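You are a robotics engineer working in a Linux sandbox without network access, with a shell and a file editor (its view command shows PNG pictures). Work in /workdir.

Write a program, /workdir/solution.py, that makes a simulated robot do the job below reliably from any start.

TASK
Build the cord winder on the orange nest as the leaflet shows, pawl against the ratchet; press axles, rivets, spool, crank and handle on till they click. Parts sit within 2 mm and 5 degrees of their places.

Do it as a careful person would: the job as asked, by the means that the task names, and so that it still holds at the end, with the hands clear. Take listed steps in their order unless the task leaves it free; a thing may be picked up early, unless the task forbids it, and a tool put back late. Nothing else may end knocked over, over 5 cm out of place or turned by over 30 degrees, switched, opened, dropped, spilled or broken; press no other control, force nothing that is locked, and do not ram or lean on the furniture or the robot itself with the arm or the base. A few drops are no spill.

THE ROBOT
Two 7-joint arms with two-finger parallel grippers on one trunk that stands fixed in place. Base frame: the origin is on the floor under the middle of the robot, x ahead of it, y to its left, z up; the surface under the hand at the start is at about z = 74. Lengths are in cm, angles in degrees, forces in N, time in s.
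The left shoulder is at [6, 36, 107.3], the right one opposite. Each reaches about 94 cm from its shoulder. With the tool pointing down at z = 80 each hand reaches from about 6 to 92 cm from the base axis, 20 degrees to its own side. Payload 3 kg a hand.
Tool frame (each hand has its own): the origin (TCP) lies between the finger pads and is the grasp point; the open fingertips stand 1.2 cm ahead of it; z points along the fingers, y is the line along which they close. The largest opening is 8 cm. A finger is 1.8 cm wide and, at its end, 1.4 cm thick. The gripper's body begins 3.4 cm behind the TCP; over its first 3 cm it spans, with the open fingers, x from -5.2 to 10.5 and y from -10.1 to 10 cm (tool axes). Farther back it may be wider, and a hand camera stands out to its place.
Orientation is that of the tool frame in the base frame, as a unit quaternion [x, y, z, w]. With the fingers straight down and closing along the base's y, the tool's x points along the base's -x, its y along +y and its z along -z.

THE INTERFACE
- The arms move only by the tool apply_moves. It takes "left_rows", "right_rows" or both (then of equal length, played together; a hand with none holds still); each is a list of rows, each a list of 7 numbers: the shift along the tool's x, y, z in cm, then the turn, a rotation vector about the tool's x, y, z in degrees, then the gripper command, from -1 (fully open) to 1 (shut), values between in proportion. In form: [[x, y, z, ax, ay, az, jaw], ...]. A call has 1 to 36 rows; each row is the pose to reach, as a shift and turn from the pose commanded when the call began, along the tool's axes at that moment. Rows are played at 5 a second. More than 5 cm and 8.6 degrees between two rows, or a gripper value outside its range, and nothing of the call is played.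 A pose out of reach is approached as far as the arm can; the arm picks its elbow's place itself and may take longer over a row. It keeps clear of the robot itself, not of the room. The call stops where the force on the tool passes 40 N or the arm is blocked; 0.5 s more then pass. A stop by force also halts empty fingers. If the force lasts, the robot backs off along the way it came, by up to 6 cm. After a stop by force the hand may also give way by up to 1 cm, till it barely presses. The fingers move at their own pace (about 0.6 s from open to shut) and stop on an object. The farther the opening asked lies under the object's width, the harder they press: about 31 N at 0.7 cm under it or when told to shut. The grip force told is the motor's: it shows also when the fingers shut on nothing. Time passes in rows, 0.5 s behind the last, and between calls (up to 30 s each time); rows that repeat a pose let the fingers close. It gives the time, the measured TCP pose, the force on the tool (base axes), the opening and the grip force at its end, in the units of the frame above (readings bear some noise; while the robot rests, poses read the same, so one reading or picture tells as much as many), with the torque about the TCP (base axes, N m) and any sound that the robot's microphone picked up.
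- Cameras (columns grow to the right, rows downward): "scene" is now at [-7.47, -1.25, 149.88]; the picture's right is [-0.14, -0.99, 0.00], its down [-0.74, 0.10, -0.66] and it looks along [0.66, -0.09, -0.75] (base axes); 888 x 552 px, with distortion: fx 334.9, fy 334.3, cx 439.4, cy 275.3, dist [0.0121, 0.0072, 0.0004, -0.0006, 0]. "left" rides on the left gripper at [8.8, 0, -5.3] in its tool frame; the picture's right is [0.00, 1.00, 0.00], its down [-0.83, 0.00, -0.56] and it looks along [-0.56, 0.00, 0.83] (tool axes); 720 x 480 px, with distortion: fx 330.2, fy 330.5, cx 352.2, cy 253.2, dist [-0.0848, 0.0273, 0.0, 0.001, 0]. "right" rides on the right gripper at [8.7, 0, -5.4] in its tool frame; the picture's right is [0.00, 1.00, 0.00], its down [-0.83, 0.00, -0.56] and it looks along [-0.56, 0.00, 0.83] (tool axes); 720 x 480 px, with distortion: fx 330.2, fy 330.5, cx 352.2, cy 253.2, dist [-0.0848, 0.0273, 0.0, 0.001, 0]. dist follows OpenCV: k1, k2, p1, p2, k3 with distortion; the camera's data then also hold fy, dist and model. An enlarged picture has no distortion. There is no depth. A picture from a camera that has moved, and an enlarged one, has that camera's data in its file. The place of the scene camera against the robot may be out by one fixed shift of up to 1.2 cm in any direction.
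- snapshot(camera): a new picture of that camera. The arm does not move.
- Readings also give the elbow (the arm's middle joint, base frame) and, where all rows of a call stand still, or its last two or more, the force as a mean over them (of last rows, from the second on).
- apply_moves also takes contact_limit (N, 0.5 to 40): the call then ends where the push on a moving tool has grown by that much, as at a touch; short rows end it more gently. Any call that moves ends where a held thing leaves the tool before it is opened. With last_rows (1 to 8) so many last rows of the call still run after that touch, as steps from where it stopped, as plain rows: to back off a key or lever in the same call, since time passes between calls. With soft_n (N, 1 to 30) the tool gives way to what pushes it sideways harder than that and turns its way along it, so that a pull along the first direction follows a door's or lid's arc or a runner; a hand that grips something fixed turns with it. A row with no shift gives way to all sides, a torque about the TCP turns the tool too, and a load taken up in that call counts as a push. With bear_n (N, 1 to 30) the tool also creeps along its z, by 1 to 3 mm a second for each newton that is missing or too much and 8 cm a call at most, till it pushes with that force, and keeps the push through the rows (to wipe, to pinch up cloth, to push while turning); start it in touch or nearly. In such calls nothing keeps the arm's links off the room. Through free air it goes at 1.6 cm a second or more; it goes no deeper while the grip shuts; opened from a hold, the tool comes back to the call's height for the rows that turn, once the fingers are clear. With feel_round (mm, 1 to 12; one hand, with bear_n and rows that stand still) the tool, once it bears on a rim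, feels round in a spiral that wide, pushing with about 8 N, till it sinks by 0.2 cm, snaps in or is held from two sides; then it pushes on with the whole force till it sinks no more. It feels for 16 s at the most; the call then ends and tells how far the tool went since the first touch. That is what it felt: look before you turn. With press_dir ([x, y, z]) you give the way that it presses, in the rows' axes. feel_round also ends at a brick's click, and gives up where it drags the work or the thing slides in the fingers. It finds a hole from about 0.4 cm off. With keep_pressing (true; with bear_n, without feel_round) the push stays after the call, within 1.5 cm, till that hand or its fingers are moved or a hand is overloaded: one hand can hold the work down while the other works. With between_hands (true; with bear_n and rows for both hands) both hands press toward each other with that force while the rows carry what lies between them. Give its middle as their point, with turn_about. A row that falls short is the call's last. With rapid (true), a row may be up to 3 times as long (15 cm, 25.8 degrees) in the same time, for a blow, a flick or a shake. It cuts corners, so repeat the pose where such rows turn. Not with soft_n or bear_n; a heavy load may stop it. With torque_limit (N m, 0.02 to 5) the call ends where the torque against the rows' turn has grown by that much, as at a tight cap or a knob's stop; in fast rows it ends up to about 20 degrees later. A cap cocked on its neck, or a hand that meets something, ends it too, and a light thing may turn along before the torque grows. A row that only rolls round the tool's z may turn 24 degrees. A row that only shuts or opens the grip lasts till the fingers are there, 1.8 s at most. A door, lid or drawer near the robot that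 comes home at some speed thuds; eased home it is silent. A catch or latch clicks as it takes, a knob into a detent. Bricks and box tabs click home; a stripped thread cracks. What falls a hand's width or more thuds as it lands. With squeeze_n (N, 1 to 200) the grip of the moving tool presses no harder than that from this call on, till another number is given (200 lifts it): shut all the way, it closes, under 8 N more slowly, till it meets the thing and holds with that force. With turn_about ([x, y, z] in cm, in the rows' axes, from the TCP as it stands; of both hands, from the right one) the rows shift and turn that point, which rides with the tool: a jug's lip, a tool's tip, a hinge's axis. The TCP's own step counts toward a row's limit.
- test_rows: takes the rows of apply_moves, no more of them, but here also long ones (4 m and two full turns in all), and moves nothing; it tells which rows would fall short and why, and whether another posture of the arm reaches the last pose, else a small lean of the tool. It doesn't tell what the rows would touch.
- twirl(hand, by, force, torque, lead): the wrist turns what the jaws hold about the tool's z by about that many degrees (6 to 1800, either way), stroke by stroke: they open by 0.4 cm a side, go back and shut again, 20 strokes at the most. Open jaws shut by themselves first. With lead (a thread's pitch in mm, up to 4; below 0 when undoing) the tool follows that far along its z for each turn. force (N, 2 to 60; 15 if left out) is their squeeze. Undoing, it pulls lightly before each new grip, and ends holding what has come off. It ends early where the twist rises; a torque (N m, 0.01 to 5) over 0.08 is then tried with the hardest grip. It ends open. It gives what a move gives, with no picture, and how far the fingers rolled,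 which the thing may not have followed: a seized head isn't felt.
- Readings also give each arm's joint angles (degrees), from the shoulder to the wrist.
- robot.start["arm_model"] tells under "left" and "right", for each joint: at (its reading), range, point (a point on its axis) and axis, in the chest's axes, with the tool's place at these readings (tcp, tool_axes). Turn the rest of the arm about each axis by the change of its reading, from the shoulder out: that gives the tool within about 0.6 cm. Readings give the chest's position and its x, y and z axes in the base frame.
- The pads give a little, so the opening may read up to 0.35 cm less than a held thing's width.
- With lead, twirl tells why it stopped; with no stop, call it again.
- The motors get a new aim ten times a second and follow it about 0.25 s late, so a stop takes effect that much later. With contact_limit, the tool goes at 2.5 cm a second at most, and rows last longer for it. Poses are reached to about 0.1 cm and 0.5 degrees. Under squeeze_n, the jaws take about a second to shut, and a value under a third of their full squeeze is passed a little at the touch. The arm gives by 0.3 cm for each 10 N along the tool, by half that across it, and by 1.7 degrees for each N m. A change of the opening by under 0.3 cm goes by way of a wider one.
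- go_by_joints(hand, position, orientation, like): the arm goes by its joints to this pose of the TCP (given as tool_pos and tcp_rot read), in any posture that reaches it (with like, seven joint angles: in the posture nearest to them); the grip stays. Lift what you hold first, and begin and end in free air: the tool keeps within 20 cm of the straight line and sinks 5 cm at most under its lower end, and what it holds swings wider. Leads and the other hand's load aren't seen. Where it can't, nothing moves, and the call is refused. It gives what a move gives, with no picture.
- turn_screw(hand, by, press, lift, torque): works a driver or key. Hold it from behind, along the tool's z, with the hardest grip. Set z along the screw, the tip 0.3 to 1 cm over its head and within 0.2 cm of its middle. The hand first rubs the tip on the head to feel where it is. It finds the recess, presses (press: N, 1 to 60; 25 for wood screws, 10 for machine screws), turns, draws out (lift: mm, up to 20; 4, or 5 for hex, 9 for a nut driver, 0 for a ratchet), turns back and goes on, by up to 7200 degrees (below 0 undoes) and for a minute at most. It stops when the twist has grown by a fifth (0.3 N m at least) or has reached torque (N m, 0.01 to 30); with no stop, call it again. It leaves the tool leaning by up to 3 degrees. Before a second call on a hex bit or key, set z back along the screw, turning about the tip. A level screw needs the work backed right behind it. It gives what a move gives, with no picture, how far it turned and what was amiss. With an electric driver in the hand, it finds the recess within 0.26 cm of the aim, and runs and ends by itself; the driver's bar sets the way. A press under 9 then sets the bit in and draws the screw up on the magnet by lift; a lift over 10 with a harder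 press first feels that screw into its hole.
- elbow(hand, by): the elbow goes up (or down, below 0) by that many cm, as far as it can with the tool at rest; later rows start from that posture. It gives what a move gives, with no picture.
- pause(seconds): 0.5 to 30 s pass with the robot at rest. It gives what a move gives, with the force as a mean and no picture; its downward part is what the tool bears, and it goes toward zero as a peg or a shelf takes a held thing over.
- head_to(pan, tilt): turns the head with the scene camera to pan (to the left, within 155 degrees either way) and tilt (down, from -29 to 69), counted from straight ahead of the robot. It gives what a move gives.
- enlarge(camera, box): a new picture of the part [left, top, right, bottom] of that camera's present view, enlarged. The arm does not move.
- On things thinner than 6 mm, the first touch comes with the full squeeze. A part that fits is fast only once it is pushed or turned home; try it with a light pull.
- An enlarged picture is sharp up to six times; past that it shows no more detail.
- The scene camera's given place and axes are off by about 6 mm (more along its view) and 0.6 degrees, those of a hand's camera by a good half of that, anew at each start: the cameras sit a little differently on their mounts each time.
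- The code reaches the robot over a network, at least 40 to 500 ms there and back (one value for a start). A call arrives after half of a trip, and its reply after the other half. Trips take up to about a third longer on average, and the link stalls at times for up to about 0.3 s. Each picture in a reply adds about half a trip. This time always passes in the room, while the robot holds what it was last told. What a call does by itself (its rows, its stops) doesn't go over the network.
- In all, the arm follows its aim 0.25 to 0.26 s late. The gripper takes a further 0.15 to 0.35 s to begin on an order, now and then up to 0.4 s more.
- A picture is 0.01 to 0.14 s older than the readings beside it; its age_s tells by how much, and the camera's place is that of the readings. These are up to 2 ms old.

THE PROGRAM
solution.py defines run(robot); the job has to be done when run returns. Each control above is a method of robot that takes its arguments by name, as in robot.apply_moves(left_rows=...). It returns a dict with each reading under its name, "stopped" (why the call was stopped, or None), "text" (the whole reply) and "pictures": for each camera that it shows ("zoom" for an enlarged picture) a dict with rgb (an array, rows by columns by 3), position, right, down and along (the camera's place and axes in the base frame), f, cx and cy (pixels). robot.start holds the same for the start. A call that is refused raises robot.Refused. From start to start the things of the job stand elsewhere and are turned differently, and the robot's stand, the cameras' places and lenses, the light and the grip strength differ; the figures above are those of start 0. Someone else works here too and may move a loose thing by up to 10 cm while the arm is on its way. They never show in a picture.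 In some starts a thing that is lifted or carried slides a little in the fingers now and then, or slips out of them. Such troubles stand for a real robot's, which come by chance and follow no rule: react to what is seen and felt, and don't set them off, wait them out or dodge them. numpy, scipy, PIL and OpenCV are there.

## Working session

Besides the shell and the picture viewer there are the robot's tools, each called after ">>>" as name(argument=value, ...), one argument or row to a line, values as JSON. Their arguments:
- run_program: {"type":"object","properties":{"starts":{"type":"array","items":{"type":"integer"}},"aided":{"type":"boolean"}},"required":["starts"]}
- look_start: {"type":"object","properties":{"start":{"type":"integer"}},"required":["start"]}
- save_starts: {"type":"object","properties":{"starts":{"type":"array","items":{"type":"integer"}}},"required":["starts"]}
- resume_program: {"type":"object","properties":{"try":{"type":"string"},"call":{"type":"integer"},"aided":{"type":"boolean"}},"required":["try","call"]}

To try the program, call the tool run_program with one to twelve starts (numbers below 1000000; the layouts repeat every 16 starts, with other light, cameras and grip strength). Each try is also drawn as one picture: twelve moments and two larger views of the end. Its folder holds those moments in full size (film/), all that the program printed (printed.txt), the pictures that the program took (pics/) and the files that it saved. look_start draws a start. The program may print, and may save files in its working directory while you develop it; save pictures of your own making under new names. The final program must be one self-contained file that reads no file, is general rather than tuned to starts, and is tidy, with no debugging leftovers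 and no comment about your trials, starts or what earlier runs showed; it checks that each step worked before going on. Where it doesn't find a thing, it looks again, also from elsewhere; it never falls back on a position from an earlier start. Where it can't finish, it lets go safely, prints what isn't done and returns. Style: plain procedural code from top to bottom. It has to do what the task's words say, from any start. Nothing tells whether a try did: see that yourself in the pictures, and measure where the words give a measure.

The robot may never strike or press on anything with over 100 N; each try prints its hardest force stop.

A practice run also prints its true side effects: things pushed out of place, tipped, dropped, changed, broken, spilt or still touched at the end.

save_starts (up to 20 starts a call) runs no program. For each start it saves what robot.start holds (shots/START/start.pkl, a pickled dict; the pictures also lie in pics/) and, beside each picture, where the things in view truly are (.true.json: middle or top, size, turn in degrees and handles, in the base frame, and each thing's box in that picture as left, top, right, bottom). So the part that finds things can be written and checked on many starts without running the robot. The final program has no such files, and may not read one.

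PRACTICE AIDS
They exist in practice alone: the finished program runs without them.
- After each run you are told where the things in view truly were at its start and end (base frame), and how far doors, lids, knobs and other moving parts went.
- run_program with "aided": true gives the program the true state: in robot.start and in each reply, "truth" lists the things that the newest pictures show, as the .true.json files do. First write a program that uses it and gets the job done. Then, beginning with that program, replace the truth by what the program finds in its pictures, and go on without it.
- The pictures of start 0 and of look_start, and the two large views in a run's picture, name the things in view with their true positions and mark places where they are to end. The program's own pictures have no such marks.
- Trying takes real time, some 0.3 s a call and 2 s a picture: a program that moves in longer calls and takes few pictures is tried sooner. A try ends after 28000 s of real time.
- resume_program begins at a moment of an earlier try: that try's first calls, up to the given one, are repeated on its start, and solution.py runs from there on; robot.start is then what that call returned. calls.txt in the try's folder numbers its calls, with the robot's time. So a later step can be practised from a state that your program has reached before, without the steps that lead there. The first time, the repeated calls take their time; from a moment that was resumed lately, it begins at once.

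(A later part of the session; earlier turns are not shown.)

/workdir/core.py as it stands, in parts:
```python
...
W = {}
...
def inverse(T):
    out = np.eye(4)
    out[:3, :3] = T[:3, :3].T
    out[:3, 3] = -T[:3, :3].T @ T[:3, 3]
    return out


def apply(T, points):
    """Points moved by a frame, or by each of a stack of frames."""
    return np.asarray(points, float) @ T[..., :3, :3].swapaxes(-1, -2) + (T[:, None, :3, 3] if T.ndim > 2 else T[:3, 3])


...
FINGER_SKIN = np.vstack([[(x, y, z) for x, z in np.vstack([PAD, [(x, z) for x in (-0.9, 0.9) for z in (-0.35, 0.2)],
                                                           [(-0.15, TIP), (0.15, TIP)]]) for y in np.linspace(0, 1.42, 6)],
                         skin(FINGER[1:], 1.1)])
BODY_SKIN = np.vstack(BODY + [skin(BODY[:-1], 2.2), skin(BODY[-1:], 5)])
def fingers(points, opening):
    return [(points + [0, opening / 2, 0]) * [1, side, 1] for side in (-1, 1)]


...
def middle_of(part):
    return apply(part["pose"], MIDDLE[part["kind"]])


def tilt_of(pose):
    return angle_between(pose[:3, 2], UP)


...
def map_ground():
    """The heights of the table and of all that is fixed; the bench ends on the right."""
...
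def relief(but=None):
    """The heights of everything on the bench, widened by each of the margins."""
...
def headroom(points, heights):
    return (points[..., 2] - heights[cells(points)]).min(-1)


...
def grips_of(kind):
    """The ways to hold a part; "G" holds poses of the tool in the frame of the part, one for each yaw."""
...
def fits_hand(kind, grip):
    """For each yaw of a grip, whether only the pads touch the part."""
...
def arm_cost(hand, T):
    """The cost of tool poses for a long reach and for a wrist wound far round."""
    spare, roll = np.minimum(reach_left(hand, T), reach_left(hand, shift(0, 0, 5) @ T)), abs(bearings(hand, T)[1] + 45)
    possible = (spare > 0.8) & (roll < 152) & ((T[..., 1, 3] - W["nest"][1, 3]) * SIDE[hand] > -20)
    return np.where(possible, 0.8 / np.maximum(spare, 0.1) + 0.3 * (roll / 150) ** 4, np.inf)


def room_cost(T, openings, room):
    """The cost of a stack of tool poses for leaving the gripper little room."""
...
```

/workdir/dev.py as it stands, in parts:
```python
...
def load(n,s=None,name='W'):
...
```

```bash
cd /workdir && cat src/20_calib.py m.py dbg.py build.py dev.py t.py ev_close.py ev_survey.py
```

```text
# ---------------------------------------------------------------- the nest and the cameras' mounts

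def orange(rgb):
    hue, saturation, value = cv2.split(cv2.cvtColor(rgb, cv2.COLOR_RGB2HSV))
    return (hue >= 4) & (hue <= 16) & (saturation > 90) & (value > 70)


def nest_in(view):
    """The rough frame of the nest in a picture, x along it to the right, or None."""
    frame = shift(62, 0, W["table"] + PLATE)
    rgb, seen, points = top_view(view, frame, (32, 45), 0.2)
    mask = cv2.morphologyEx((orange(rgb) & seen).astype(np.uint8), cv2.MORPH_OPEN, np.ones((5, 5)))
    mask = cv2.morphologyEx(mask, cv2.MORPH_CLOSE, np.ones((7, 7)))
    best = None
    for contour in cv2.findContours(mask, cv2.RETR_EXTERNAL, cv2.CHAIN_APPROX_SIMPLE)[0]:
        middle, size, angle = cv2.minAreaRect(contour)
        if size[0] < size[1]:
            size, angle = size[::-1], angle + 90
        misfit = abs(size[0] * 0.2 - 20) + abs(size[1] * 0.2 - 9.8) + 5 * (1 - cv2.contourArea(contour) * 0.04 / 196)
        if misfit < 5 and (best is None or misfit < best[0]):
            best = misfit, frame @ shift(points[0, 0] + [middle[0] * 0.2, middle[1] * 0.2, 0]) \
                @ spin(wrap(angle + 90, 180) - 90)


def find_nest():
    for hand in SIDE:
        park(hand)
    nest = nest_in(shoot("scene"))
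    for hand, y in (("right", -10), ("left", 10), ("right", -30), ("left", 30)):
        if nest is None:
            nest = nest_in(look(hand, tool_frame([52, y, W["table"] + 32])))
            park(hand)
    if nest is None:
        raise Trouble("the orange nest is not to be seen")
    return nest


def screw_in(view, point, reach):
    """The pixel of the middle of the nest's screw near a point, or None."""
    cell = 0.025
    rgb, seen, points = top_view(view, shift(point), (reach + 0.5, reach + 0.5), cell)
    radius = np.hypot(*np.meshgrid(np.arange(-20, 21) * cell, np.arange(-20, 21) * cell))
    washer = np.clip((0.3 - radius) / 0.04 + 0.5, 0, 1) - 0.8 * np.clip((0.11 - radius) / 0.04 + 0.5, 0, 1)
    match = cv2.matchTemplate(rgb[..., 2].astype(np.float32), washer.astype(np.float32), cv2.TM_CCOEFF_NORMED)
    _, score, _, (x, y) = cv2.minMaxLoc(match[1:-1, 1:-1])
    near = match[y:y + 3, x:x + 3]
    if score < 0.75 or near.max() > score or not seen[y:y + 42, x:x + 42].all():
        return None
    fine = [(a - c) / (2 * (a - 2 * b + c)) * cell for a, b, c in (near[1], near[:, 1])]
    return project(view, point + points[y + 21, x + 21] + [*fine, 0])


def calibrate(nest):
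    """Looks at the nest's screws from many sides, and so finds the nest and the cameras' true mounts."""
    views, guesses = [], [nest]
    for hand in SIDE:
        own = []
        for yaw, pitch, aside, over in ((0, 20, 0, 6), (-50, 8, 0, 6), (0, -12, 0, 6), (0, 0, 10, 18), (0, 0, -10, 0),
                                        (50, 0, 0, 6), (100, 12, 0, 6), (160, 25, 0, 6), (180, 0, 10, 20)):
            for lean in (pitch, pitch + 8, pitch - 8, pitch + 16, pitch - 16):
                T = viewpoint(nest[:3, 3] + [0, aside * SIDE[hand], 0], 29, -yaw * SIDE[hand], lean, over)
                if reachable(hand, T, 2):
                    own.append(look(hand, T, nest[:3, 3], 12))
                    guesses += [guess for guess in [nest_in(own[-1])] if guess is not None]
                    nest = shift(np.median([guess[:3, 3] for guess in guesses], 0)) \
                        @ spin(np.median([heading(guess) for guess in guesses]))
                    break
        park(hand)
        terms = np.vstack([np.c_[np.eye(3), view["given"][:3, :3]] for view in own] + [np.eye(3, 6) * 0.05])
        gaps = np.r_[np.ravel([view["tcp"] - view["given"][:3, 3] for view in own]), np.zeros(3)]
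        found = np.linalg.lstsq(terms, gaps, rcond=None)[0]
        lens = LENS.copy()
        lens[:3, 3] = -LENS[:3, :3] @ found[3:]
        W["camera"][hand].update(shift=found[:3], lens=lens)
        views += own
    return fit_mounts(nest, views)


def fit_mounts(nest, views):
    def take(values):
        for hand, own in zip(SIDE, values[:12].reshape(2, 6)):
            W["camera"][hand]["error"] = shift(own[:3]) @ turn(own[3:])
        return shift(values[12:15]) @ nest @ spin(values[15])

    def misses(values):
        screws = apply(take(values), SCREWS)
        gaps = [(project(correct(view), screws[k]) - pixel) * 30 / view["f"] for view, k, pixel in sightings]
        return np.r_[np.ravel(gaps) / 0.012, values[:12] / 0.5, values[14] / 0.5]

    values = np.zeros(16)
    for reach, slack in ((2.0, 20), (0.4, 2)):
        screws = apply(take(values), SCREWS)
        sightings = [(view, k, screw_in(correct(view), screws[k], reach)) for view in views for k in range(4)]
        sightings = [sighting for sighting in sightings if sighting[2] is not None]
        if any(sum(view["camera"] == hand for view, _, _ in sightings) < 8 for hand in SIDE):
            raise Trouble("the nest's screws are not to be seen")
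        for scale in (slack, 2):
            values = least_squares(misses, values, loss="soft_l1", f_scale=scale).x
        log("calib", len(sightings), "rms mm", np.round(np.sqrt(np.mean(misses(values)[:-13] ** 2)) * 0.12, 3), np.round(values, 3))  #DBG
    return take(values)
def run(robot):
    begin(robot)
    W["nest"] = calibrate(find_nest())
    W["table"] = W["nest"][2, 3] - PLATE
    log("nest", W["nest"][:3, 3], heading(W["nest"]))
    W["n0"] = len(_KEPT)
    views = survey()
    W["parts"] = [{"kind": k, "pose": None} for k in COUNT for _ in range(COUNT[k])]
    set_white(views); find_leaflet(views); map_ground(); find_parts(views)
    dump("surveyed")
    for p in sorted([p for p in W["parts"] if p["pose"] is not None], key=lambda p: middle_of(p)[1]):
        n = len(_KEPT)
        try:
            close_views(middle_of(p), SIZE[p["kind"]], 3, p)
        except Trouble as e:
            log("TROUBLE", e); print(p["kind"], e)
        p["seen"] = (n, len(_KEPT))
    for h in SIDE: park(h, go)
    dump("W")
    print(round(heading(W["nest"]), 2), W["nest"][:3, 3].round(2))


# ---------------------------------------------------------------- debug (dev build only)
import pickle as _pickle, time as _time, os as _os
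_T0 = _time.time()
_KEPT = []
_LOG = []


def log(*a):
    if not _LOG:
        _LOG.append(open("log.txt", "w") if W.get("robot") is not None else __import__("sys").stdout)
    with np.printoptions(suppress=True, linewidth=250):
        print("[%4.0f %5.0f v%d]" % (_time.time() - _T0, W.get("reply", {}).get("clock", 0), len(_KEPT)), *a, file=_LOG[0], flush=True)


def extra(reply):
    known = ("left", "right", "chest", "head", "clock", "stopped", "text", "truth", "pictures")
    return {k: v for k, v in reply.items() if not k.startswith(known)} or ""


def keep(view):
    _KEPT.append({k: v for k, v in view.items() if k != "rgb"})
    _pickle.dump((_KEPT, W["camera"]), open("views.pkl", "wb"))


class Counted:
    def __init__(s, robot, n=0):
        s.robot, s.n, s.start, s.Refused, s.truth = robot, n, robot.start, robot.Refused, robot.start.get("truth")

    def __getattr__(s, k):
        def call(**kw):
            r = getattr(s.robot, k)(**kw)
            s.n += 1
            s.truth = r.get("truth") or s.truth
            return r
        return call


def dump(name):
    log("CHECKPOINT", name, "call", W["robot"].n)
    _pickle.dump({**{k: v for k, v in W.items() if k not in ("robot", "views", "ground")}, "calls": W["robot"].n}, open(name + ".pkl", "wb"))


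def restore(robot, path):
    W.clear()
    W.update(_pickle.load(open(path, "rb")))
    W["robot"] = Counted(robot, W["calls"])
    if "board" in W: map_ground()
import sys,glob,re
# build.py [main.py] -> dev solution.py + core.py ; build.py final -> clean solution.py
src=''.join(open(f).read() for f in sorted(glob.glob('/workdir/src/*.py')))
open('/workdir/core.py','w').write(src+open('/workdir/dbg.py').read())
if len(sys.argv)>1 and sys.argv[1]=='final':
    open('/workdir/solution.py','w').write(''.join(l for l in src.splitlines(True) if '#DBG' not in l))
elif len(sys.argv)>1 and sys.argv[1]=='core':
    pass
else:
    open('/workdir/solution.py','w').write(src+open('/workdir/dbg.py').read()+('\n\n'+open(sys.argv[1]).read() if len(sys.argv)>1 else ''))
import pickle,glob,os,json,time
import core
from core import *
np.set_printoptions(suppress=True,linewidth=170,precision=3)
def rundir(n,s=None):
    return sorted(glob.glob(f'/workdir/runs/{int(n):03d}_start'+('*' if s is None else str(s))))[0]
def load(n,s=None,name='W'):
    d=rundir(n,s)
    V,cam=pickle.load(open(d+'/views.pkl','rb'))
    W.clear()
    if os.path.exists(f'{d}/{name}.pkl'): W.update(pickle.load(open(f'{d}/{name}.pkl','rb')))
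    W['camera']=cam
    fs=sorted(glob.glob(d+'/pics/*zoom.png'),key=lambda f:int(os.path.basename(f).split('_')[0]))[-len(V):]
    for v,f in zip(V,fs):
        v['file']=f; correct(v)
        if 'hands' not in v and 'opening' in v: v['hands']=[(v['tool'],v['opening'])]
    for c in cam.values(): c.setdefault('white',np.ones(3))
    W.setdefault('parts',[])
    return Lazy(V)
class Lazy(list):
    def __getitem__(s,i):
        r=list.__getitem__(s,i)
        for v in (r if isinstance(r,list) else [r]):
            if 'rgb' not in v: v['rgb']=cv2.imread(v['file'])[...,::-1].copy()
        return r
def truth(s):
    th={}
    for c in ['scene','left','right']:
        for t in json.load(open(f'/workdir/shots/{s%16}/pics/000_{c}.true.json'))['things']: th[(t['name'],tuple(t['centre']))]=t
    return list(th.values())
def show(ims,nc=3,w=480,name='a'):
    ims=[cv2.resize(np.ascontiguousarray(i),(w,int(i.shape[0]*w/i.shape[1])),interpolation=cv2.INTER_AREA if i.shape[1]>w else cv2.INTER_CUBIC) for i in ims]
    ims=[np.dstack([i]*3) if i.ndim==2 else i for i in ims]
    h=max(i.shape[0] for i in ims); ims=[np.pad(i,((0,h-i.shape[0]),(0,0),(0,0))) for i in ims]
    while len(ims)%nc: ims.append(ims[0]*0)
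    cv2.imwrite(f'/workdir/pics/{name}.png',np.vstack([np.hstack(ims[i:i+nc]) for i in range(0,len(ims),nc)])[...,::-1])
def survey_data(s):
    s%=16
    V=load(11 if s in (0,1,2,3,5,6,7) else 12,s)
    return V[W['n0']:]
def gridview(v,fr,half,cell=0.008,gain=1.0,gamma=0.7,step=0.5):
    rgb,seen,pts=top_view(v,fr,half,cell)
    im=(255*np.clip(rgb/255.*gain,0,1)**gamma).astype(np.uint8)[::-1].copy()
    H,Wd=im.shape[:2]; ov=im.copy()
    for x in np.arange(-20,20,step):
        c=int(round((x+half[0])/cell)); r=H-1-int(round((x+half[1])/cell))
        cv2.line(ov,(c,0),(c,H),(0,255,255),1); cv2.line(ov,(0,r),(Wd,r),(0,255,255),1)
    im=cv2.addWeighted(im,0.65,ov,0.35,0)
    for x in np.arange(-20,20,step):
        c=int(round((x+half[0])/cell)); r=H-1-int(round((x+half[1])/cell))
        if abs(x/step/2-round(x/step/2))<0.01:
            cv2.putText(im,'%g'%x,(c+2,H-5),0,0.5,(255,255,0),1); cv2.putText(im,'%g'%x,(2,r-2),0,0.5,(255,255,0),1)
    return im
def facing(v,p):
    d=unit(np.r_[(p-v['T'][:3,3])[:2],0]); fr=shift(p); fr[:3,:3]=np.c_[np.cross(d,UP),UP,-d]; return fr
def overlay(v,kind,pose,pieces=None,size=240):
    k=size/v['rgb'].shape[1]
    im=cv2.resize(np.ascontiguousarray((255*(v['rgb']/255.)**0.75).astype(np.uint8)),None,fx=k,fy=k,interpolation=cv2.INTER_CUBIC)
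    lk=cv2.resize(np.dstack([np.uint8(127+127*v['like'])]*3),None,fx=k,fy=k,interpolation=cv2.INTER_NEAREST)
    if pose is not None:
        _,px,_,_=outline(v,pieces or SHAPE[kind],pose,400)
        for p in (px+0.5)*k-0.5:
            for a in (im,lk): cv2.circle(a,(int(p[0]*16),int(p[1]*16)),8,(255,0,255),-1,shift=4)
    return im,lk
def survey_state(s):
    V=survey_data(s); W.update(pickle.load(open(f'pics/W{s}.pkl','rb')))
    return V
from dev import *
import sys
core.log=lambda *a:None
SE={"case":[(0,0,0)],"axle":[(*b,.25) for b in BOSSES],"blue":[(*BOSSES[0],1.1)],"yellow":[(*BOSSES[2],1.1)],"pawl":[(*BOSSES[3],1.1)],"green":[(*BOSSES[1],1.1)],"spacer":[(*BOSSES[1],2.4),(*BOSSES[3],2.4)],"cover":[(0,0,.95)],"rivet":[(*p,2.65) for p in sorted(POSTS)],"crank":[(*BOSSES[0],3.7)],"spool":[(*BOSSES[2],3.7)],"handle":[(-4.4,-2.9,5.3)]}
for s in sys.argv[1:]:
    W.clear(); W.update(pickle.load(open(f'pics/M{s}.pkl','rb'))); map_ground()
    for p in W['parts']:
        if np.all(abs(apply(inverse(W['nest']),middle_of(p))[:2])<[10,4.8]): p['pose']=shift(-22,0,-1.2)@p['pose']
    for k in SE:
        for p,at in zip(sorted([p for p in W['parts'] if p['kind']==k],key=lambda p:-middle_of(p)[1]),SE[k]):
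            t=time.time(); seat=W['nest']@shift(at); room=relief(p); plan=plan_direct(p,seat,room); how='direct'
            if not plan: plan=plan_shifting(p,room,6); how='SHIFT'
            if not plan:
                plan=plan_handover(p,seat,room); how='HANDOVER'
                if plan:
                    c,G2,w2=second_grip(plan['G'],taking_grips(k,seat,room)[OTHER[plan['hand']]],side_view_of_gripper()); mp=meeting_pose(plan['hand'],plan['G'],G2,free_spot(2,room))
                    print('   second',round(c,2),w2,'lean %.0f'%angle_between(G2[:3,2],-UP),apply(G2,[0,0,1.2]),'meet',mp[:3,3],(mp@plan['G'])[:3,2],(mp@G2)[:3,2],np.int32(posture(plan['hand'],mp@plan['G'])),np.int32(posture(OTHER[plan['hand']],mp@G2)))
            if not plan: plan=plan_shifting(p,room,14); how='ASIS'
            if plan and how=='direct' and plan['cost']<3.2: pass
            elif plan:
                h=plan['hand']; T=p['pose']@plan['G']
                print(s,k,how,h,'%.2f'%plan['cost'],'w',plan['width'],round(plan['opening'],2),'tip %.2f'%apply(plan['G'],[0,0,1.2])[2],'lean %.0f %.0f'%(angle_between(T[:3,2],-UP),angle_between(plan['G'][:3,2],-UP)),'j7 %.0f'%(posture(h,T)[6]),'%.1fs'%(time.time()-t),flush=True)
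            else: print(s,k,'NONE',middle_of(p).round(),round(tilt_of(p['pose'])),'%.1fs'%(time.time()-t),flush=True)
            p['pose']=seat
from dev import *
import sys
NAME={'white gear case':'case','clear gear cover':'cover','blue drive gear':'blue','green idler gear':'green','yellow ratchet gear':'yellow','long black pawl':'pawl','brass spacer':'spacer','steel axle':'axle','black push rivet':'rivet'}
sel=[a for a in sys.argv[1:] if ',' not in a]; ims=[]
L=[]; core.log=lambda *a:L.append(' '.join(map(str,a)))
for a in sys.argv[1:]:
  if ',' not in a: continue
  n,s=a.split(','); V=load(n,s); map_ground(); out=[]
  for p in sorted(W['parts'],key=lambda p:list(COUNT).index(p['kind'])):
    k=p['kind']; del L[:]
    if p['pose'] is None: out.append(k+' MISSING'); continue
    if sel and k not in sel: continue
    if p['seen'][1]-p['seen'][0]<2: out.append(k+' NOVIEW'); continue
    pose,sc=measure(p,V[p['seen'][0]:p['seen'][1]]); P=np.vstack(SHAPE[k]); c=apply(pose,(P.min(0)+P.max(0))/2)
    ths=[t for t in truth(int(s)) if NAME.get(t['name'])==k]; txt=f"{k} s{sc:.2f} t{tilt_of(pose):.0f}"; bad=sc<0.6
    if ths:
        th=min(ths,key=lambda t:np.linalg.norm(c-t['centre'])); e=np.linalg.norm(c-th['centre']); tt=th['tilt'] if k!='spacer' else min(th['tilt'],180-th['tilt'])
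        dy=wrap(heading(pose)-th['yaw'],{'yellow':180,'blue':12,'green':360/26}.get(k,360)) if k in TOOTHED or k not in ROUND else 0
        txt+=f"/{tt} e{e:.2f}"+(f" dy{dy:.1f}" if dy else ''); bad|=e>0.15 or abs(tt-tilt_of(pose))>3 or abs(dy)>1.5
    else: bad|=tilt_of(pose)>0.1
    if bad or sel: out.append(txt+" "+" ".join(x.split(" ",2)[2] for x in L[1:]))
    if bad or sel:
        o=[overlay(v,k,pose,TOOTHED.get(k),size=240) for v in p['fine']]
        while len(o)<3: o.append((o[0][0]*0,o[0][0]*0))
        ims+=[x[0] for x in o]
    if sc>0.4: p['pose']=pose
    del p['fine']
  print(s,'; '.join(out),flush=True)
  pickle.dump({k:v for k,v in W.items() if k not in('robot','ground')},open(f'pics/M{int(s)%16}.pkl','wb'))
if ims: show(ims[:72],9,170,os.environ.get('OUT','a'))
from dev import *
import sys
NAME={'white gear case':'case','clear gear cover':'cover','blue drive gear':'blue','green idler gear':'green','yellow ratchet gear':'yellow','long black pawl':'pawl','brass spacer':'spacer','steel axle':'axle','black push rivet':'rivet'}
quiet=len(sys.argv)>2
if quiet: core.log=lambda *a:None
for s in map(int,sys.argv[1:]):
    V=survey_data(s); t=time.time(); W['table']=W['nest'][2,3]-PLATE
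    W['parts']=[{'kind':k,'pose':None} for k in COUNT for _ in range(COUNT[k])]
    set_white(V); find_leaflet(V); find_parts(V)
    out=[]
    for th in truth(s):
        k=NAME.get(th['name'])
        if not k: continue
        def c(p):
            P=np.vstack(SHAPE[k]); return apply(p['pose'],(P.min(0)+P.max(0))/2)
        ps=[p for p in W['parts'] if p['kind']==k and p['pose'] is not None]
        if not ps: out.append(f'{k} MISSING'); continue
        p=min(ps,key=lambda p:np.linalg.norm(c(p)-th['centre'])); e=np.linalg.norm(c(p)-th['centre'])
        dt=tilt_of(p['pose'])-th['tilt']
        if k=='spacer': dt=min(tilt_of(p['pose']),180-tilt_of(p['pose']))-min(th['tilt'],180-th['tilt'])
        dy=0 if k in ROUND else wrap(heading(p['pose'])-th['yaw'])
        if e>0.3 or abs(dt)>12 or abs(dy)>8 or p['score']<0.6: out.append(f"{k}@{th['centre'][:2]} e{e:.1f} tilt{th['tilt']}{dt:+.0f} yaw{dy:+.0f} s{p['score']:.2f}")
    for p in W['parts']:
        if p['kind'] in('crank','spool','handle'): out.append(p['kind'][:2]+(' MISSING' if p['pose'] is None else f" {tilt_of(p['pose']):.0f} {p['score']:.2f}"))
    print(s,f'{time.time()-t:.0f}s','; '.join(out),flush=True)
    pickle.dump({k:v for k,v in W.items() if k!='robot'},open(f'pics/W{s}.pkl','wb'))
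```

```bash
cd /workdir && python3 build.py core && cat > t2.py <<'E'
from dev import *
core.log=lambda *a:None
W.clear(); W.update(pickle.load(open('pics/M0.pkl','rb'))); map_ground()
p=[p for p in W['parts'] if p['kind']=='case'][0]
print(p['pose'], W['nest'])
for q in W['parts']: print(q['kind'], apply(inverse(W['nest']),middle_of(q)).round(1), round(tilt_of(q['pose'])))
room=relief(p)
for g in grips_of('case'):
    if g['width']>5 and g['G'][0,2,2]<-0.999:
        T=p['pose']@g['G']; S=W['nest']@g['G']
        own=np.vstack(fingers(FINGER_SKIN,5.8))
        print(g['G'][0,:3,3].round(2), round(g['cost'],2), g['firm'], fits_hand('case',g), room_cost(T,(5.8,7.2),room), room_cost(S,(5.8,6.5),room), headroom(apply(T,BODY_SKIN),room[0.8]), headroom(apply(T,own),room[0.1]), headroom(apply(S,own),room[0.1]), arm_cost('left',T),arm_cost('right',T))
E
timeout 200 python3 t2.py
```

```text
[[-0.242  0.97   0.    75.512]
 [-0.97  -0.242  0.     9.618]
 [ 0.     0.     1.    74.069]
 [ 0.     0.     0.     1.   ]] [[-0.     1.     0.    59.006]
 [-1.    -0.     0.    -3.456]
 [ 0.     0.     1.    75.204]
 [ 0.     0.     0.     1.   ]]
case [-13.1  16.5  -0.4] 0
spool [30.5 15.7 -0.1] 0
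blue [1.2 2.5 0.8] 0
green [21.2  4.2  0.8] 0
yellow [33.2 -2.4  0.5] 23
handle [13.  -6.5 -0.1] 0
spacer [-15.2  -9.1  -0.8] 0
spacer [-8.3 -1.1  0.4] 0
cover [11.2 16.2  0. ] 0
crank [-4.6  7.2 -0.3] 90
pawl [-27.    5.7   0.4] 0
rivet [-32.3   9.2   0.1] 0
rivet [-31.2 -13.4   0.1] 0
rivet [11.  -1.9 -0.7] 179
rivet [-22.9 -13.7   0.1] 0
axle [-26.   18.    0.4] 0
axle [-30.9  14.2   0.3] 0
axle [-10.7  -6.8   0.4] 0
axle [ 1.8 -8.2  0.3] 0
[-3.    0.   -0.15] 1.26 True [False False] [inf inf] [inf inf] [-5.502 -5.502] [-1.285 -1.285] [-1.35 -1.35] [0.15  0.372] [inf inf]
[-3.    0.   -0.05] 1.12 True [False False] [inf inf] [inf inf] [-5.402 -5.402] [-1.185 -1.185] [-1.25 -1.25] [0.149 0.372] [inf inf]
[-3.    0.    0.05] 1.02 True [False False] [inf inf] [inf inf] [-5.302 -5.302] [-1.085 -1.085] [-1.15 -1.15] [0.149 0.371] [inf inf]
[-3.    0.    0.15] 0.94 True [False False] [inf inf] [inf inf] [-5.202 -5.202] [-0.985 -0.985] [-1.05 -1.05] [0.148 0.371] [inf inf]
[-3.    0.    0.25] 0.89 True [False False] [inf inf] [inf inf] [-5.102 -5.102] [-0.885 -0.885] [-0.95 -0.95] [0.148 0.37 ] [inf inf]
[-3.    0.    0.35] 0.86 True [ True  True] [inf inf] [inf inf] [-5.002 -5.002] [-0.785 -0.785] [-0.85 -0.85] [0.147 0.37 ] [inf inf]
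[-3.    0.    0.45] 0.84 True [ True  True] [inf inf] [inf inf] [-4.902 -4.902] [-0.685 -0.685] [-0.75 -0.75] [0.147 0.369] [inf inf]
[-3.    0.    0.55] 0.84 True [ True  True] [inf inf] [inf inf] [-4.802 -4.802] [-0.585 -0.585] [-0.65 -0.65] [0.146 0.369] [inf inf]
[-3.    0.    0.65] 0.83 True [ True  True] [inf inf] [inf inf] [-4.702 -4.702] [-0.485 -0.485] [-0.55 -0.55] [0.146 0.368] [inf inf]
[-3.    0.    0.75] 0.83 True [ True  True] [inf inf] [inf inf] [-4.602 -4.602] [-0.385 -0.385] [-0.45 -0.45] [0.145 0.368] [inf inf]
[-3.    0.    0.85] 0.83 True [ True  True] [inf inf] [inf inf] [-4.502 -4.502] [-0.285 -0.285] [-0.35 -0.35] [0.145 0.367] [inf inf]
[-3.    0.    0.95] 0.86 True [ True  True] [inf inf] [inf inf] [-4.402 -4.402] [-0.185 -0.185] [-0.25 -0.25] [0.144 0.367] [inf inf]
[-3.    0.    1.05] 0.89 True [ True  True] [inf inf] [inf inf] [-4.302 -4.302] [-0.085 -0.085] [-0.15 -0.15] [0.144 0.366] [inf inf]
[-3.    0.    1.15] 0.96 True [ True  True] [inf inf] [inf inf] [-4.202 -4.202] [0.015 0.015] [-0.05 -0.05] [0.144 0.366] [inf inf]
[-3.    0.    1.25] 1.05 True [ True  True] [inf inf] [inf inf] [-4.102 -4.102] [0.115 0.115] [0.05 0.05] [0.143 0.366] [inf inf]
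[-3.    0.    1.35] 1.17 True [ True  True] [inf inf] [0.15 0.15] [-4.002 -4.002] [0.215 0.215] [0.15 0.15] [0.143 0.365] [inf inf]
[-3.    0.    1.45] 1.34 True [ True  True] [inf inf] [0. 0.] [-3.902 -3.902] [0.315 0.315] [0.25 0.25] [0.142 0.365] [inf inf]
[-3.    0.    1.55] 1.58 True [ True  True] [inf inf] [0. 0.] [-3.802 -3.802] [0.415 0.415] [0.35 0.35] [0.142 0.364] [inf inf]
[-3.    0.    1.65] 1.96 True [ True  True] [inf inf] [0. 0.] [-3.702 -3.702] [0.515 0.515] [0.45 0.45] [0.141 0.364] [inf inf]
[-0.    0.   -0.15] 0.96 True [False False] [inf inf] [inf inf] [-3.933 -3.933] [-1.285 -1.285] [-4.95 -4.95] [0.158 0.396] [inf inf]
[-0.    0.   -0.05] 0.82 True [False False] [inf inf] [inf inf] [-3.833 -3.833] [-1.185 -1.185] [-4.85 -4.85] [0.157 0.395] [inf inf]
[-0.    0.    0.05] 0.72 True [False False] [inf inf] [inf inf] [-3.733 -3.733] [-1.085 -1.085] [-4.75 -4.75] [0.157 0.395] [inf inf]
[-0.    0.    0.15] 0.64 True [False False] [inf inf] [inf inf] [-3.633 -3.633] [-0.985 -0.985] [-4.65 -4.65] [0.156 0.394] [inf inf]
[-0.    0.    0.25] 0.59 True [False False] [inf inf] [inf inf] [-3.533 -3.533] [-0.885 -0.885] [-4.55 -4.55] [0.155 0.393] [inf inf]
[-0.    0.    0.35] 0.56 True [ True  True] [inf inf] [inf inf] [-3.433 -3.433] [-0.785 -0.785] [-4.45 -4.45] [0.155 0.393] [inf inf]
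[-0.    0.    0.45] 0.54 True [ True  True] [inf inf] [inf inf] [-3.333 -3.333] [-0.685 -0.685] [-4.35 -4.35] [0.154 0.392] [inf inf]
[-0.    0.    0.55] 0.54 True [ True  True] [inf inf] [inf inf] [-3.233 -3.233] [-0.585 -0.585] [-4.25 -4.25] [0.154 0.392] [inf inf]
[-0.    0.    0.65] 0.53 True [ True  True] [inf inf] [inf inf] [-3.133 -3.133] [-0.485 -0.485] [-4.15 -4.15] [0.153 0.391] [inf inf]
[-0.    0.    0.75] 0.53 True [ True  True] [inf inf] [inf inf] [-3.033 -3.033] [-0.385 -0.385] [-4.05 -4.05] [0.153 0.391] [inf inf]
[-0.    0.    0.85] 0.53 True [ True  True] [inf inf] [inf inf] [-2.933 -2.933] [-0.285 -0.285] [-3.95 -3.95] [0.152 0.39 ] [inf inf]
[-0.    0.    0.95] 0.56 True [ True  True] [inf inf] [inf inf] [-2.833 -2.833] [-0.185 -0.185] [-3.85 -3.85] [0.152 0.39 ] [inf inf]
[-0.    0.    1.05] 0.59 True [ True  True] [inf inf] [inf inf] [-2.733 -2.733] [-0.085 -0.085] [-3.75 -3.75] [0.151 0.389] [inf inf]
[-0.    0.    1.15] 0.66 True [ True  True] [inf inf] [inf inf] [-2.633 -2.633] [0.015 0.015] [-3.65 -3.65] [0.151 0.389] [inf inf]
[-0.    0.    1.25] 0.75 True [ True  True] [inf inf] [inf inf] [-2.533 -2.533] [0.115 0.115] [-3.55 -3.55] [0.15  0.388] [inf inf]
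[-0.    0.    1.35] 0.87 True [ True  True] [inf inf] [inf inf] [-2.433 -2.433] [0.215 0.215] [-3.45 -3.45] [0.15  0.388] [inf inf]
[-0.    0.    1.45] 1.04 True [ True  True] [inf inf] [inf inf] [-2.333 -2.333] [0.315 0.315] [-3.35 -3.35] [0.149 0.387] [inf inf]
[-0.    0.    1.55] 1.28 True [ True  True] [inf inf] [inf inf] [-2.233 -2.233] [0.415 0.415] [-3.25 -3.25] [0.149 0.387] [inf inf]
[-0.    0.    1.65] 1.66 True [ True  True] [inf inf] [inf inf] [-2.133 -2.133] [0.515 0.515] [-3.15 -3.15] [0.149 0.387] [inf inf]
[ 3.    0.   -0.15] 1.26 True [False False] [inf inf] [inf inf] [-2.559 -2.559] [-1.285 -1.285] [-1.882 -1.882] [0.171 0.425] [inf inf]
[ 3.    0.   -0.05] 1.12 True [False False] [inf inf] [inf inf] [-2.459 -2.459] [-1.185 -1.185] [-1.782 -1.782] [0.17  0.424] [inf inf]
[3.   0.   0.05] 1.02 True [False False] [inf inf] [inf inf] [-2.359 -2.359] [-1.085 -1.085] [-1.682 -1.682] [0.17  0.424] [inf inf]
[3.   0.   0.15] 0.94 True [False False] [inf inf] [inf inf] [-2.259 -2.259] [-0.985 -0.985] [-1.582 -1.582] [0.169 0.423] [inf inf]
[3.   0.   0.25] 0.89 True [False False] [inf inf] [inf inf] [-2.159 -2.159] [-0.885 -0.885] [-1.482 -1.482] [0.168 0.422] [inf inf]
[3.   0.   0.35] 0.86 True [ True  True] [inf inf] [inf inf] [-2.059 -2.059] [-0.785 -0.785] [-1.382 -1.382] [0.168 0.422] [inf inf]
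[3.   0.   0.45] 0.84 True [ True  True] [inf inf] [inf inf] [-1.959 -1.959] [-0.685 -0.685] [-1.282 -1.282] [0.167 0.421] [inf inf]
[3.   0.   0.55] 0.84 True [ True  True] [inf inf] [inf inf] [-1.859 -1.859] [-0.585 -0.585] [-1.182 -1.182] [0.166 0.42 ] [inf inf]
[3.   0.   0.65] 0.83 True [ True  True] [inf inf] [inf inf] [-1.759 -1.759] [-0.485 -0.485] [-1.082 -1.082] [0.166 0.42 ] [inf inf]
[3.   0.   0.75] 0.83 True [ True  True] [inf inf] [inf inf] [-1.659 -1.659] [-0.385 -0.385] [-0.982 -0.982] [0.165 0.419] [inf inf]
[3.   0.   0.85] 0.83 True [ True  True] [inf inf] [inf inf] [-1.559 -1.559] [-0.285 -0.285] [-0.882 -0.882] [0.165 0.419] [inf inf]
[3.   0.   0.95] 0.86 True [ True  True] [inf inf] [inf inf] [-1.459 -1.459] [-0.185 -0.185] [-0.782 -0.782] [0.164 0.418] [inf inf]
[3.   0.   1.05] 0.89 True [ True  True] [inf inf] [inf inf] [-1.359 -1.359] [-0.085 -0.085] [-0.682 -0.682] [0.163 0.417] [inf inf]
[3.   0.   1.15] 0.96 True [ True  True] [inf inf] [inf inf] [-1.259 -1.259] [0.015 0.015] [-0.582 -0.582] [0.163 0.417] [inf inf]
[3.   0.   1.25] 1.05 True [ True  True] [inf inf] [inf inf] [-1.159 -1.159] [0.115 0.115] [-0.482 -0.482] [0.162 0.416] [inf inf]
[3.   0.   1.35] 1.17 True [ True  True] [inf inf] [inf inf] [-1.059 -1.059] [0.215 0.215] [-0.382 -0.382] [0.162 0.416] [inf inf]
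[3.   0.   1.45] 1.34 True [ True  True] [inf inf] [inf inf] [-0.959 -0.959] [0.315 0.315] [-0.282 -0.282] [0.161 0.415] [inf inf]
[3.   0.   1.55] 1.58 True [ True  True] [inf inf] [inf inf] [-0.859 -0.859] [0.415 0.415] [-0.182 -0.182] [0.161 0.415] [inf inf]
[3.   0.   1.65] 1.96 True [ True  True] [inf inf] [inf inf] [-0.759 -0.759] [0.515 0.515] [-0.082 -0.082] [0.16  0.414] [inf inf]
```

```bash
cd /workdir
grep -h CHECKPOINT runs/01[68]*/log.txt; ls runs/018_start16 | head -20; tail -5 runs/018_start16/calls.txt; grep -n "tool\"\]" src/*.py dev.py; python3 - <<'E'
import json
d=json.load(open('/workdir/shots/0/pics/000_scene.true.json'))
print({k:(v if k!='things' else v[:3]) for k,v in d.items()})
E
```

```text
[ 133   170 v34] CHECKPOINT surveyed call 107
[ 313   504 v91] CHECKPOINT W call 283
[ 135   175 v35] CHECKPOINT surveyed call 109
[ 319   515 v92] CHECKPOINT W call 284
[ 131   170 v35] CHECKPOINT surveyed call 109
[ 305   500 v92] CHECKPOINT W call 285
[ 130   154 v35] CHECKPOINT surveyed call 109
[ 298   456 v92] CHECKPOINT W call 284
W.pkl
calls.txt
film
film.png
log.txt
pics
printed.txt
solution.py
surveyed.pkl
views.pkl
281 489.9 s enlarge
282 493.4 s go_by_joints
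283 494.7 s pause
284 495.1 s enlarge
285 499.9 s go_by_joints
src/10_base.py:293:    view["tool"] = given @ inverse(camera["lens"])
{'time_s': 0.0, 'things': [{'name': 'white gear case', 'centre': [75.5, 9.6, 75.7], 'size': [16.0, 5.8, 3.4], 'yaw': -104.0, 'tilt': 0, 'foot_top_z': [74.0, 77.4], 'box': [347, 234, 398, 255]}, {'name': 'clear gear cover', 'centre': [75.2, -14.7, 75.3], 'size': [16.0, 5.8, 2.7], 'yaw': 114.0, 'tilt': 0, 'foot_top_z': [74.0, 76.7], 'box': [420, 223, 468, 255]}, {'name': 'blue drive gear', 'centre': [61.5, -4.6, 77.0], 'size': [4.8, 4.8, 3.7], 'yaw': -58.0, 'tilt': 0, 'foot_top_z': [75.2, 78.9], 'box': [411, 261, 427, 277]}]}
```

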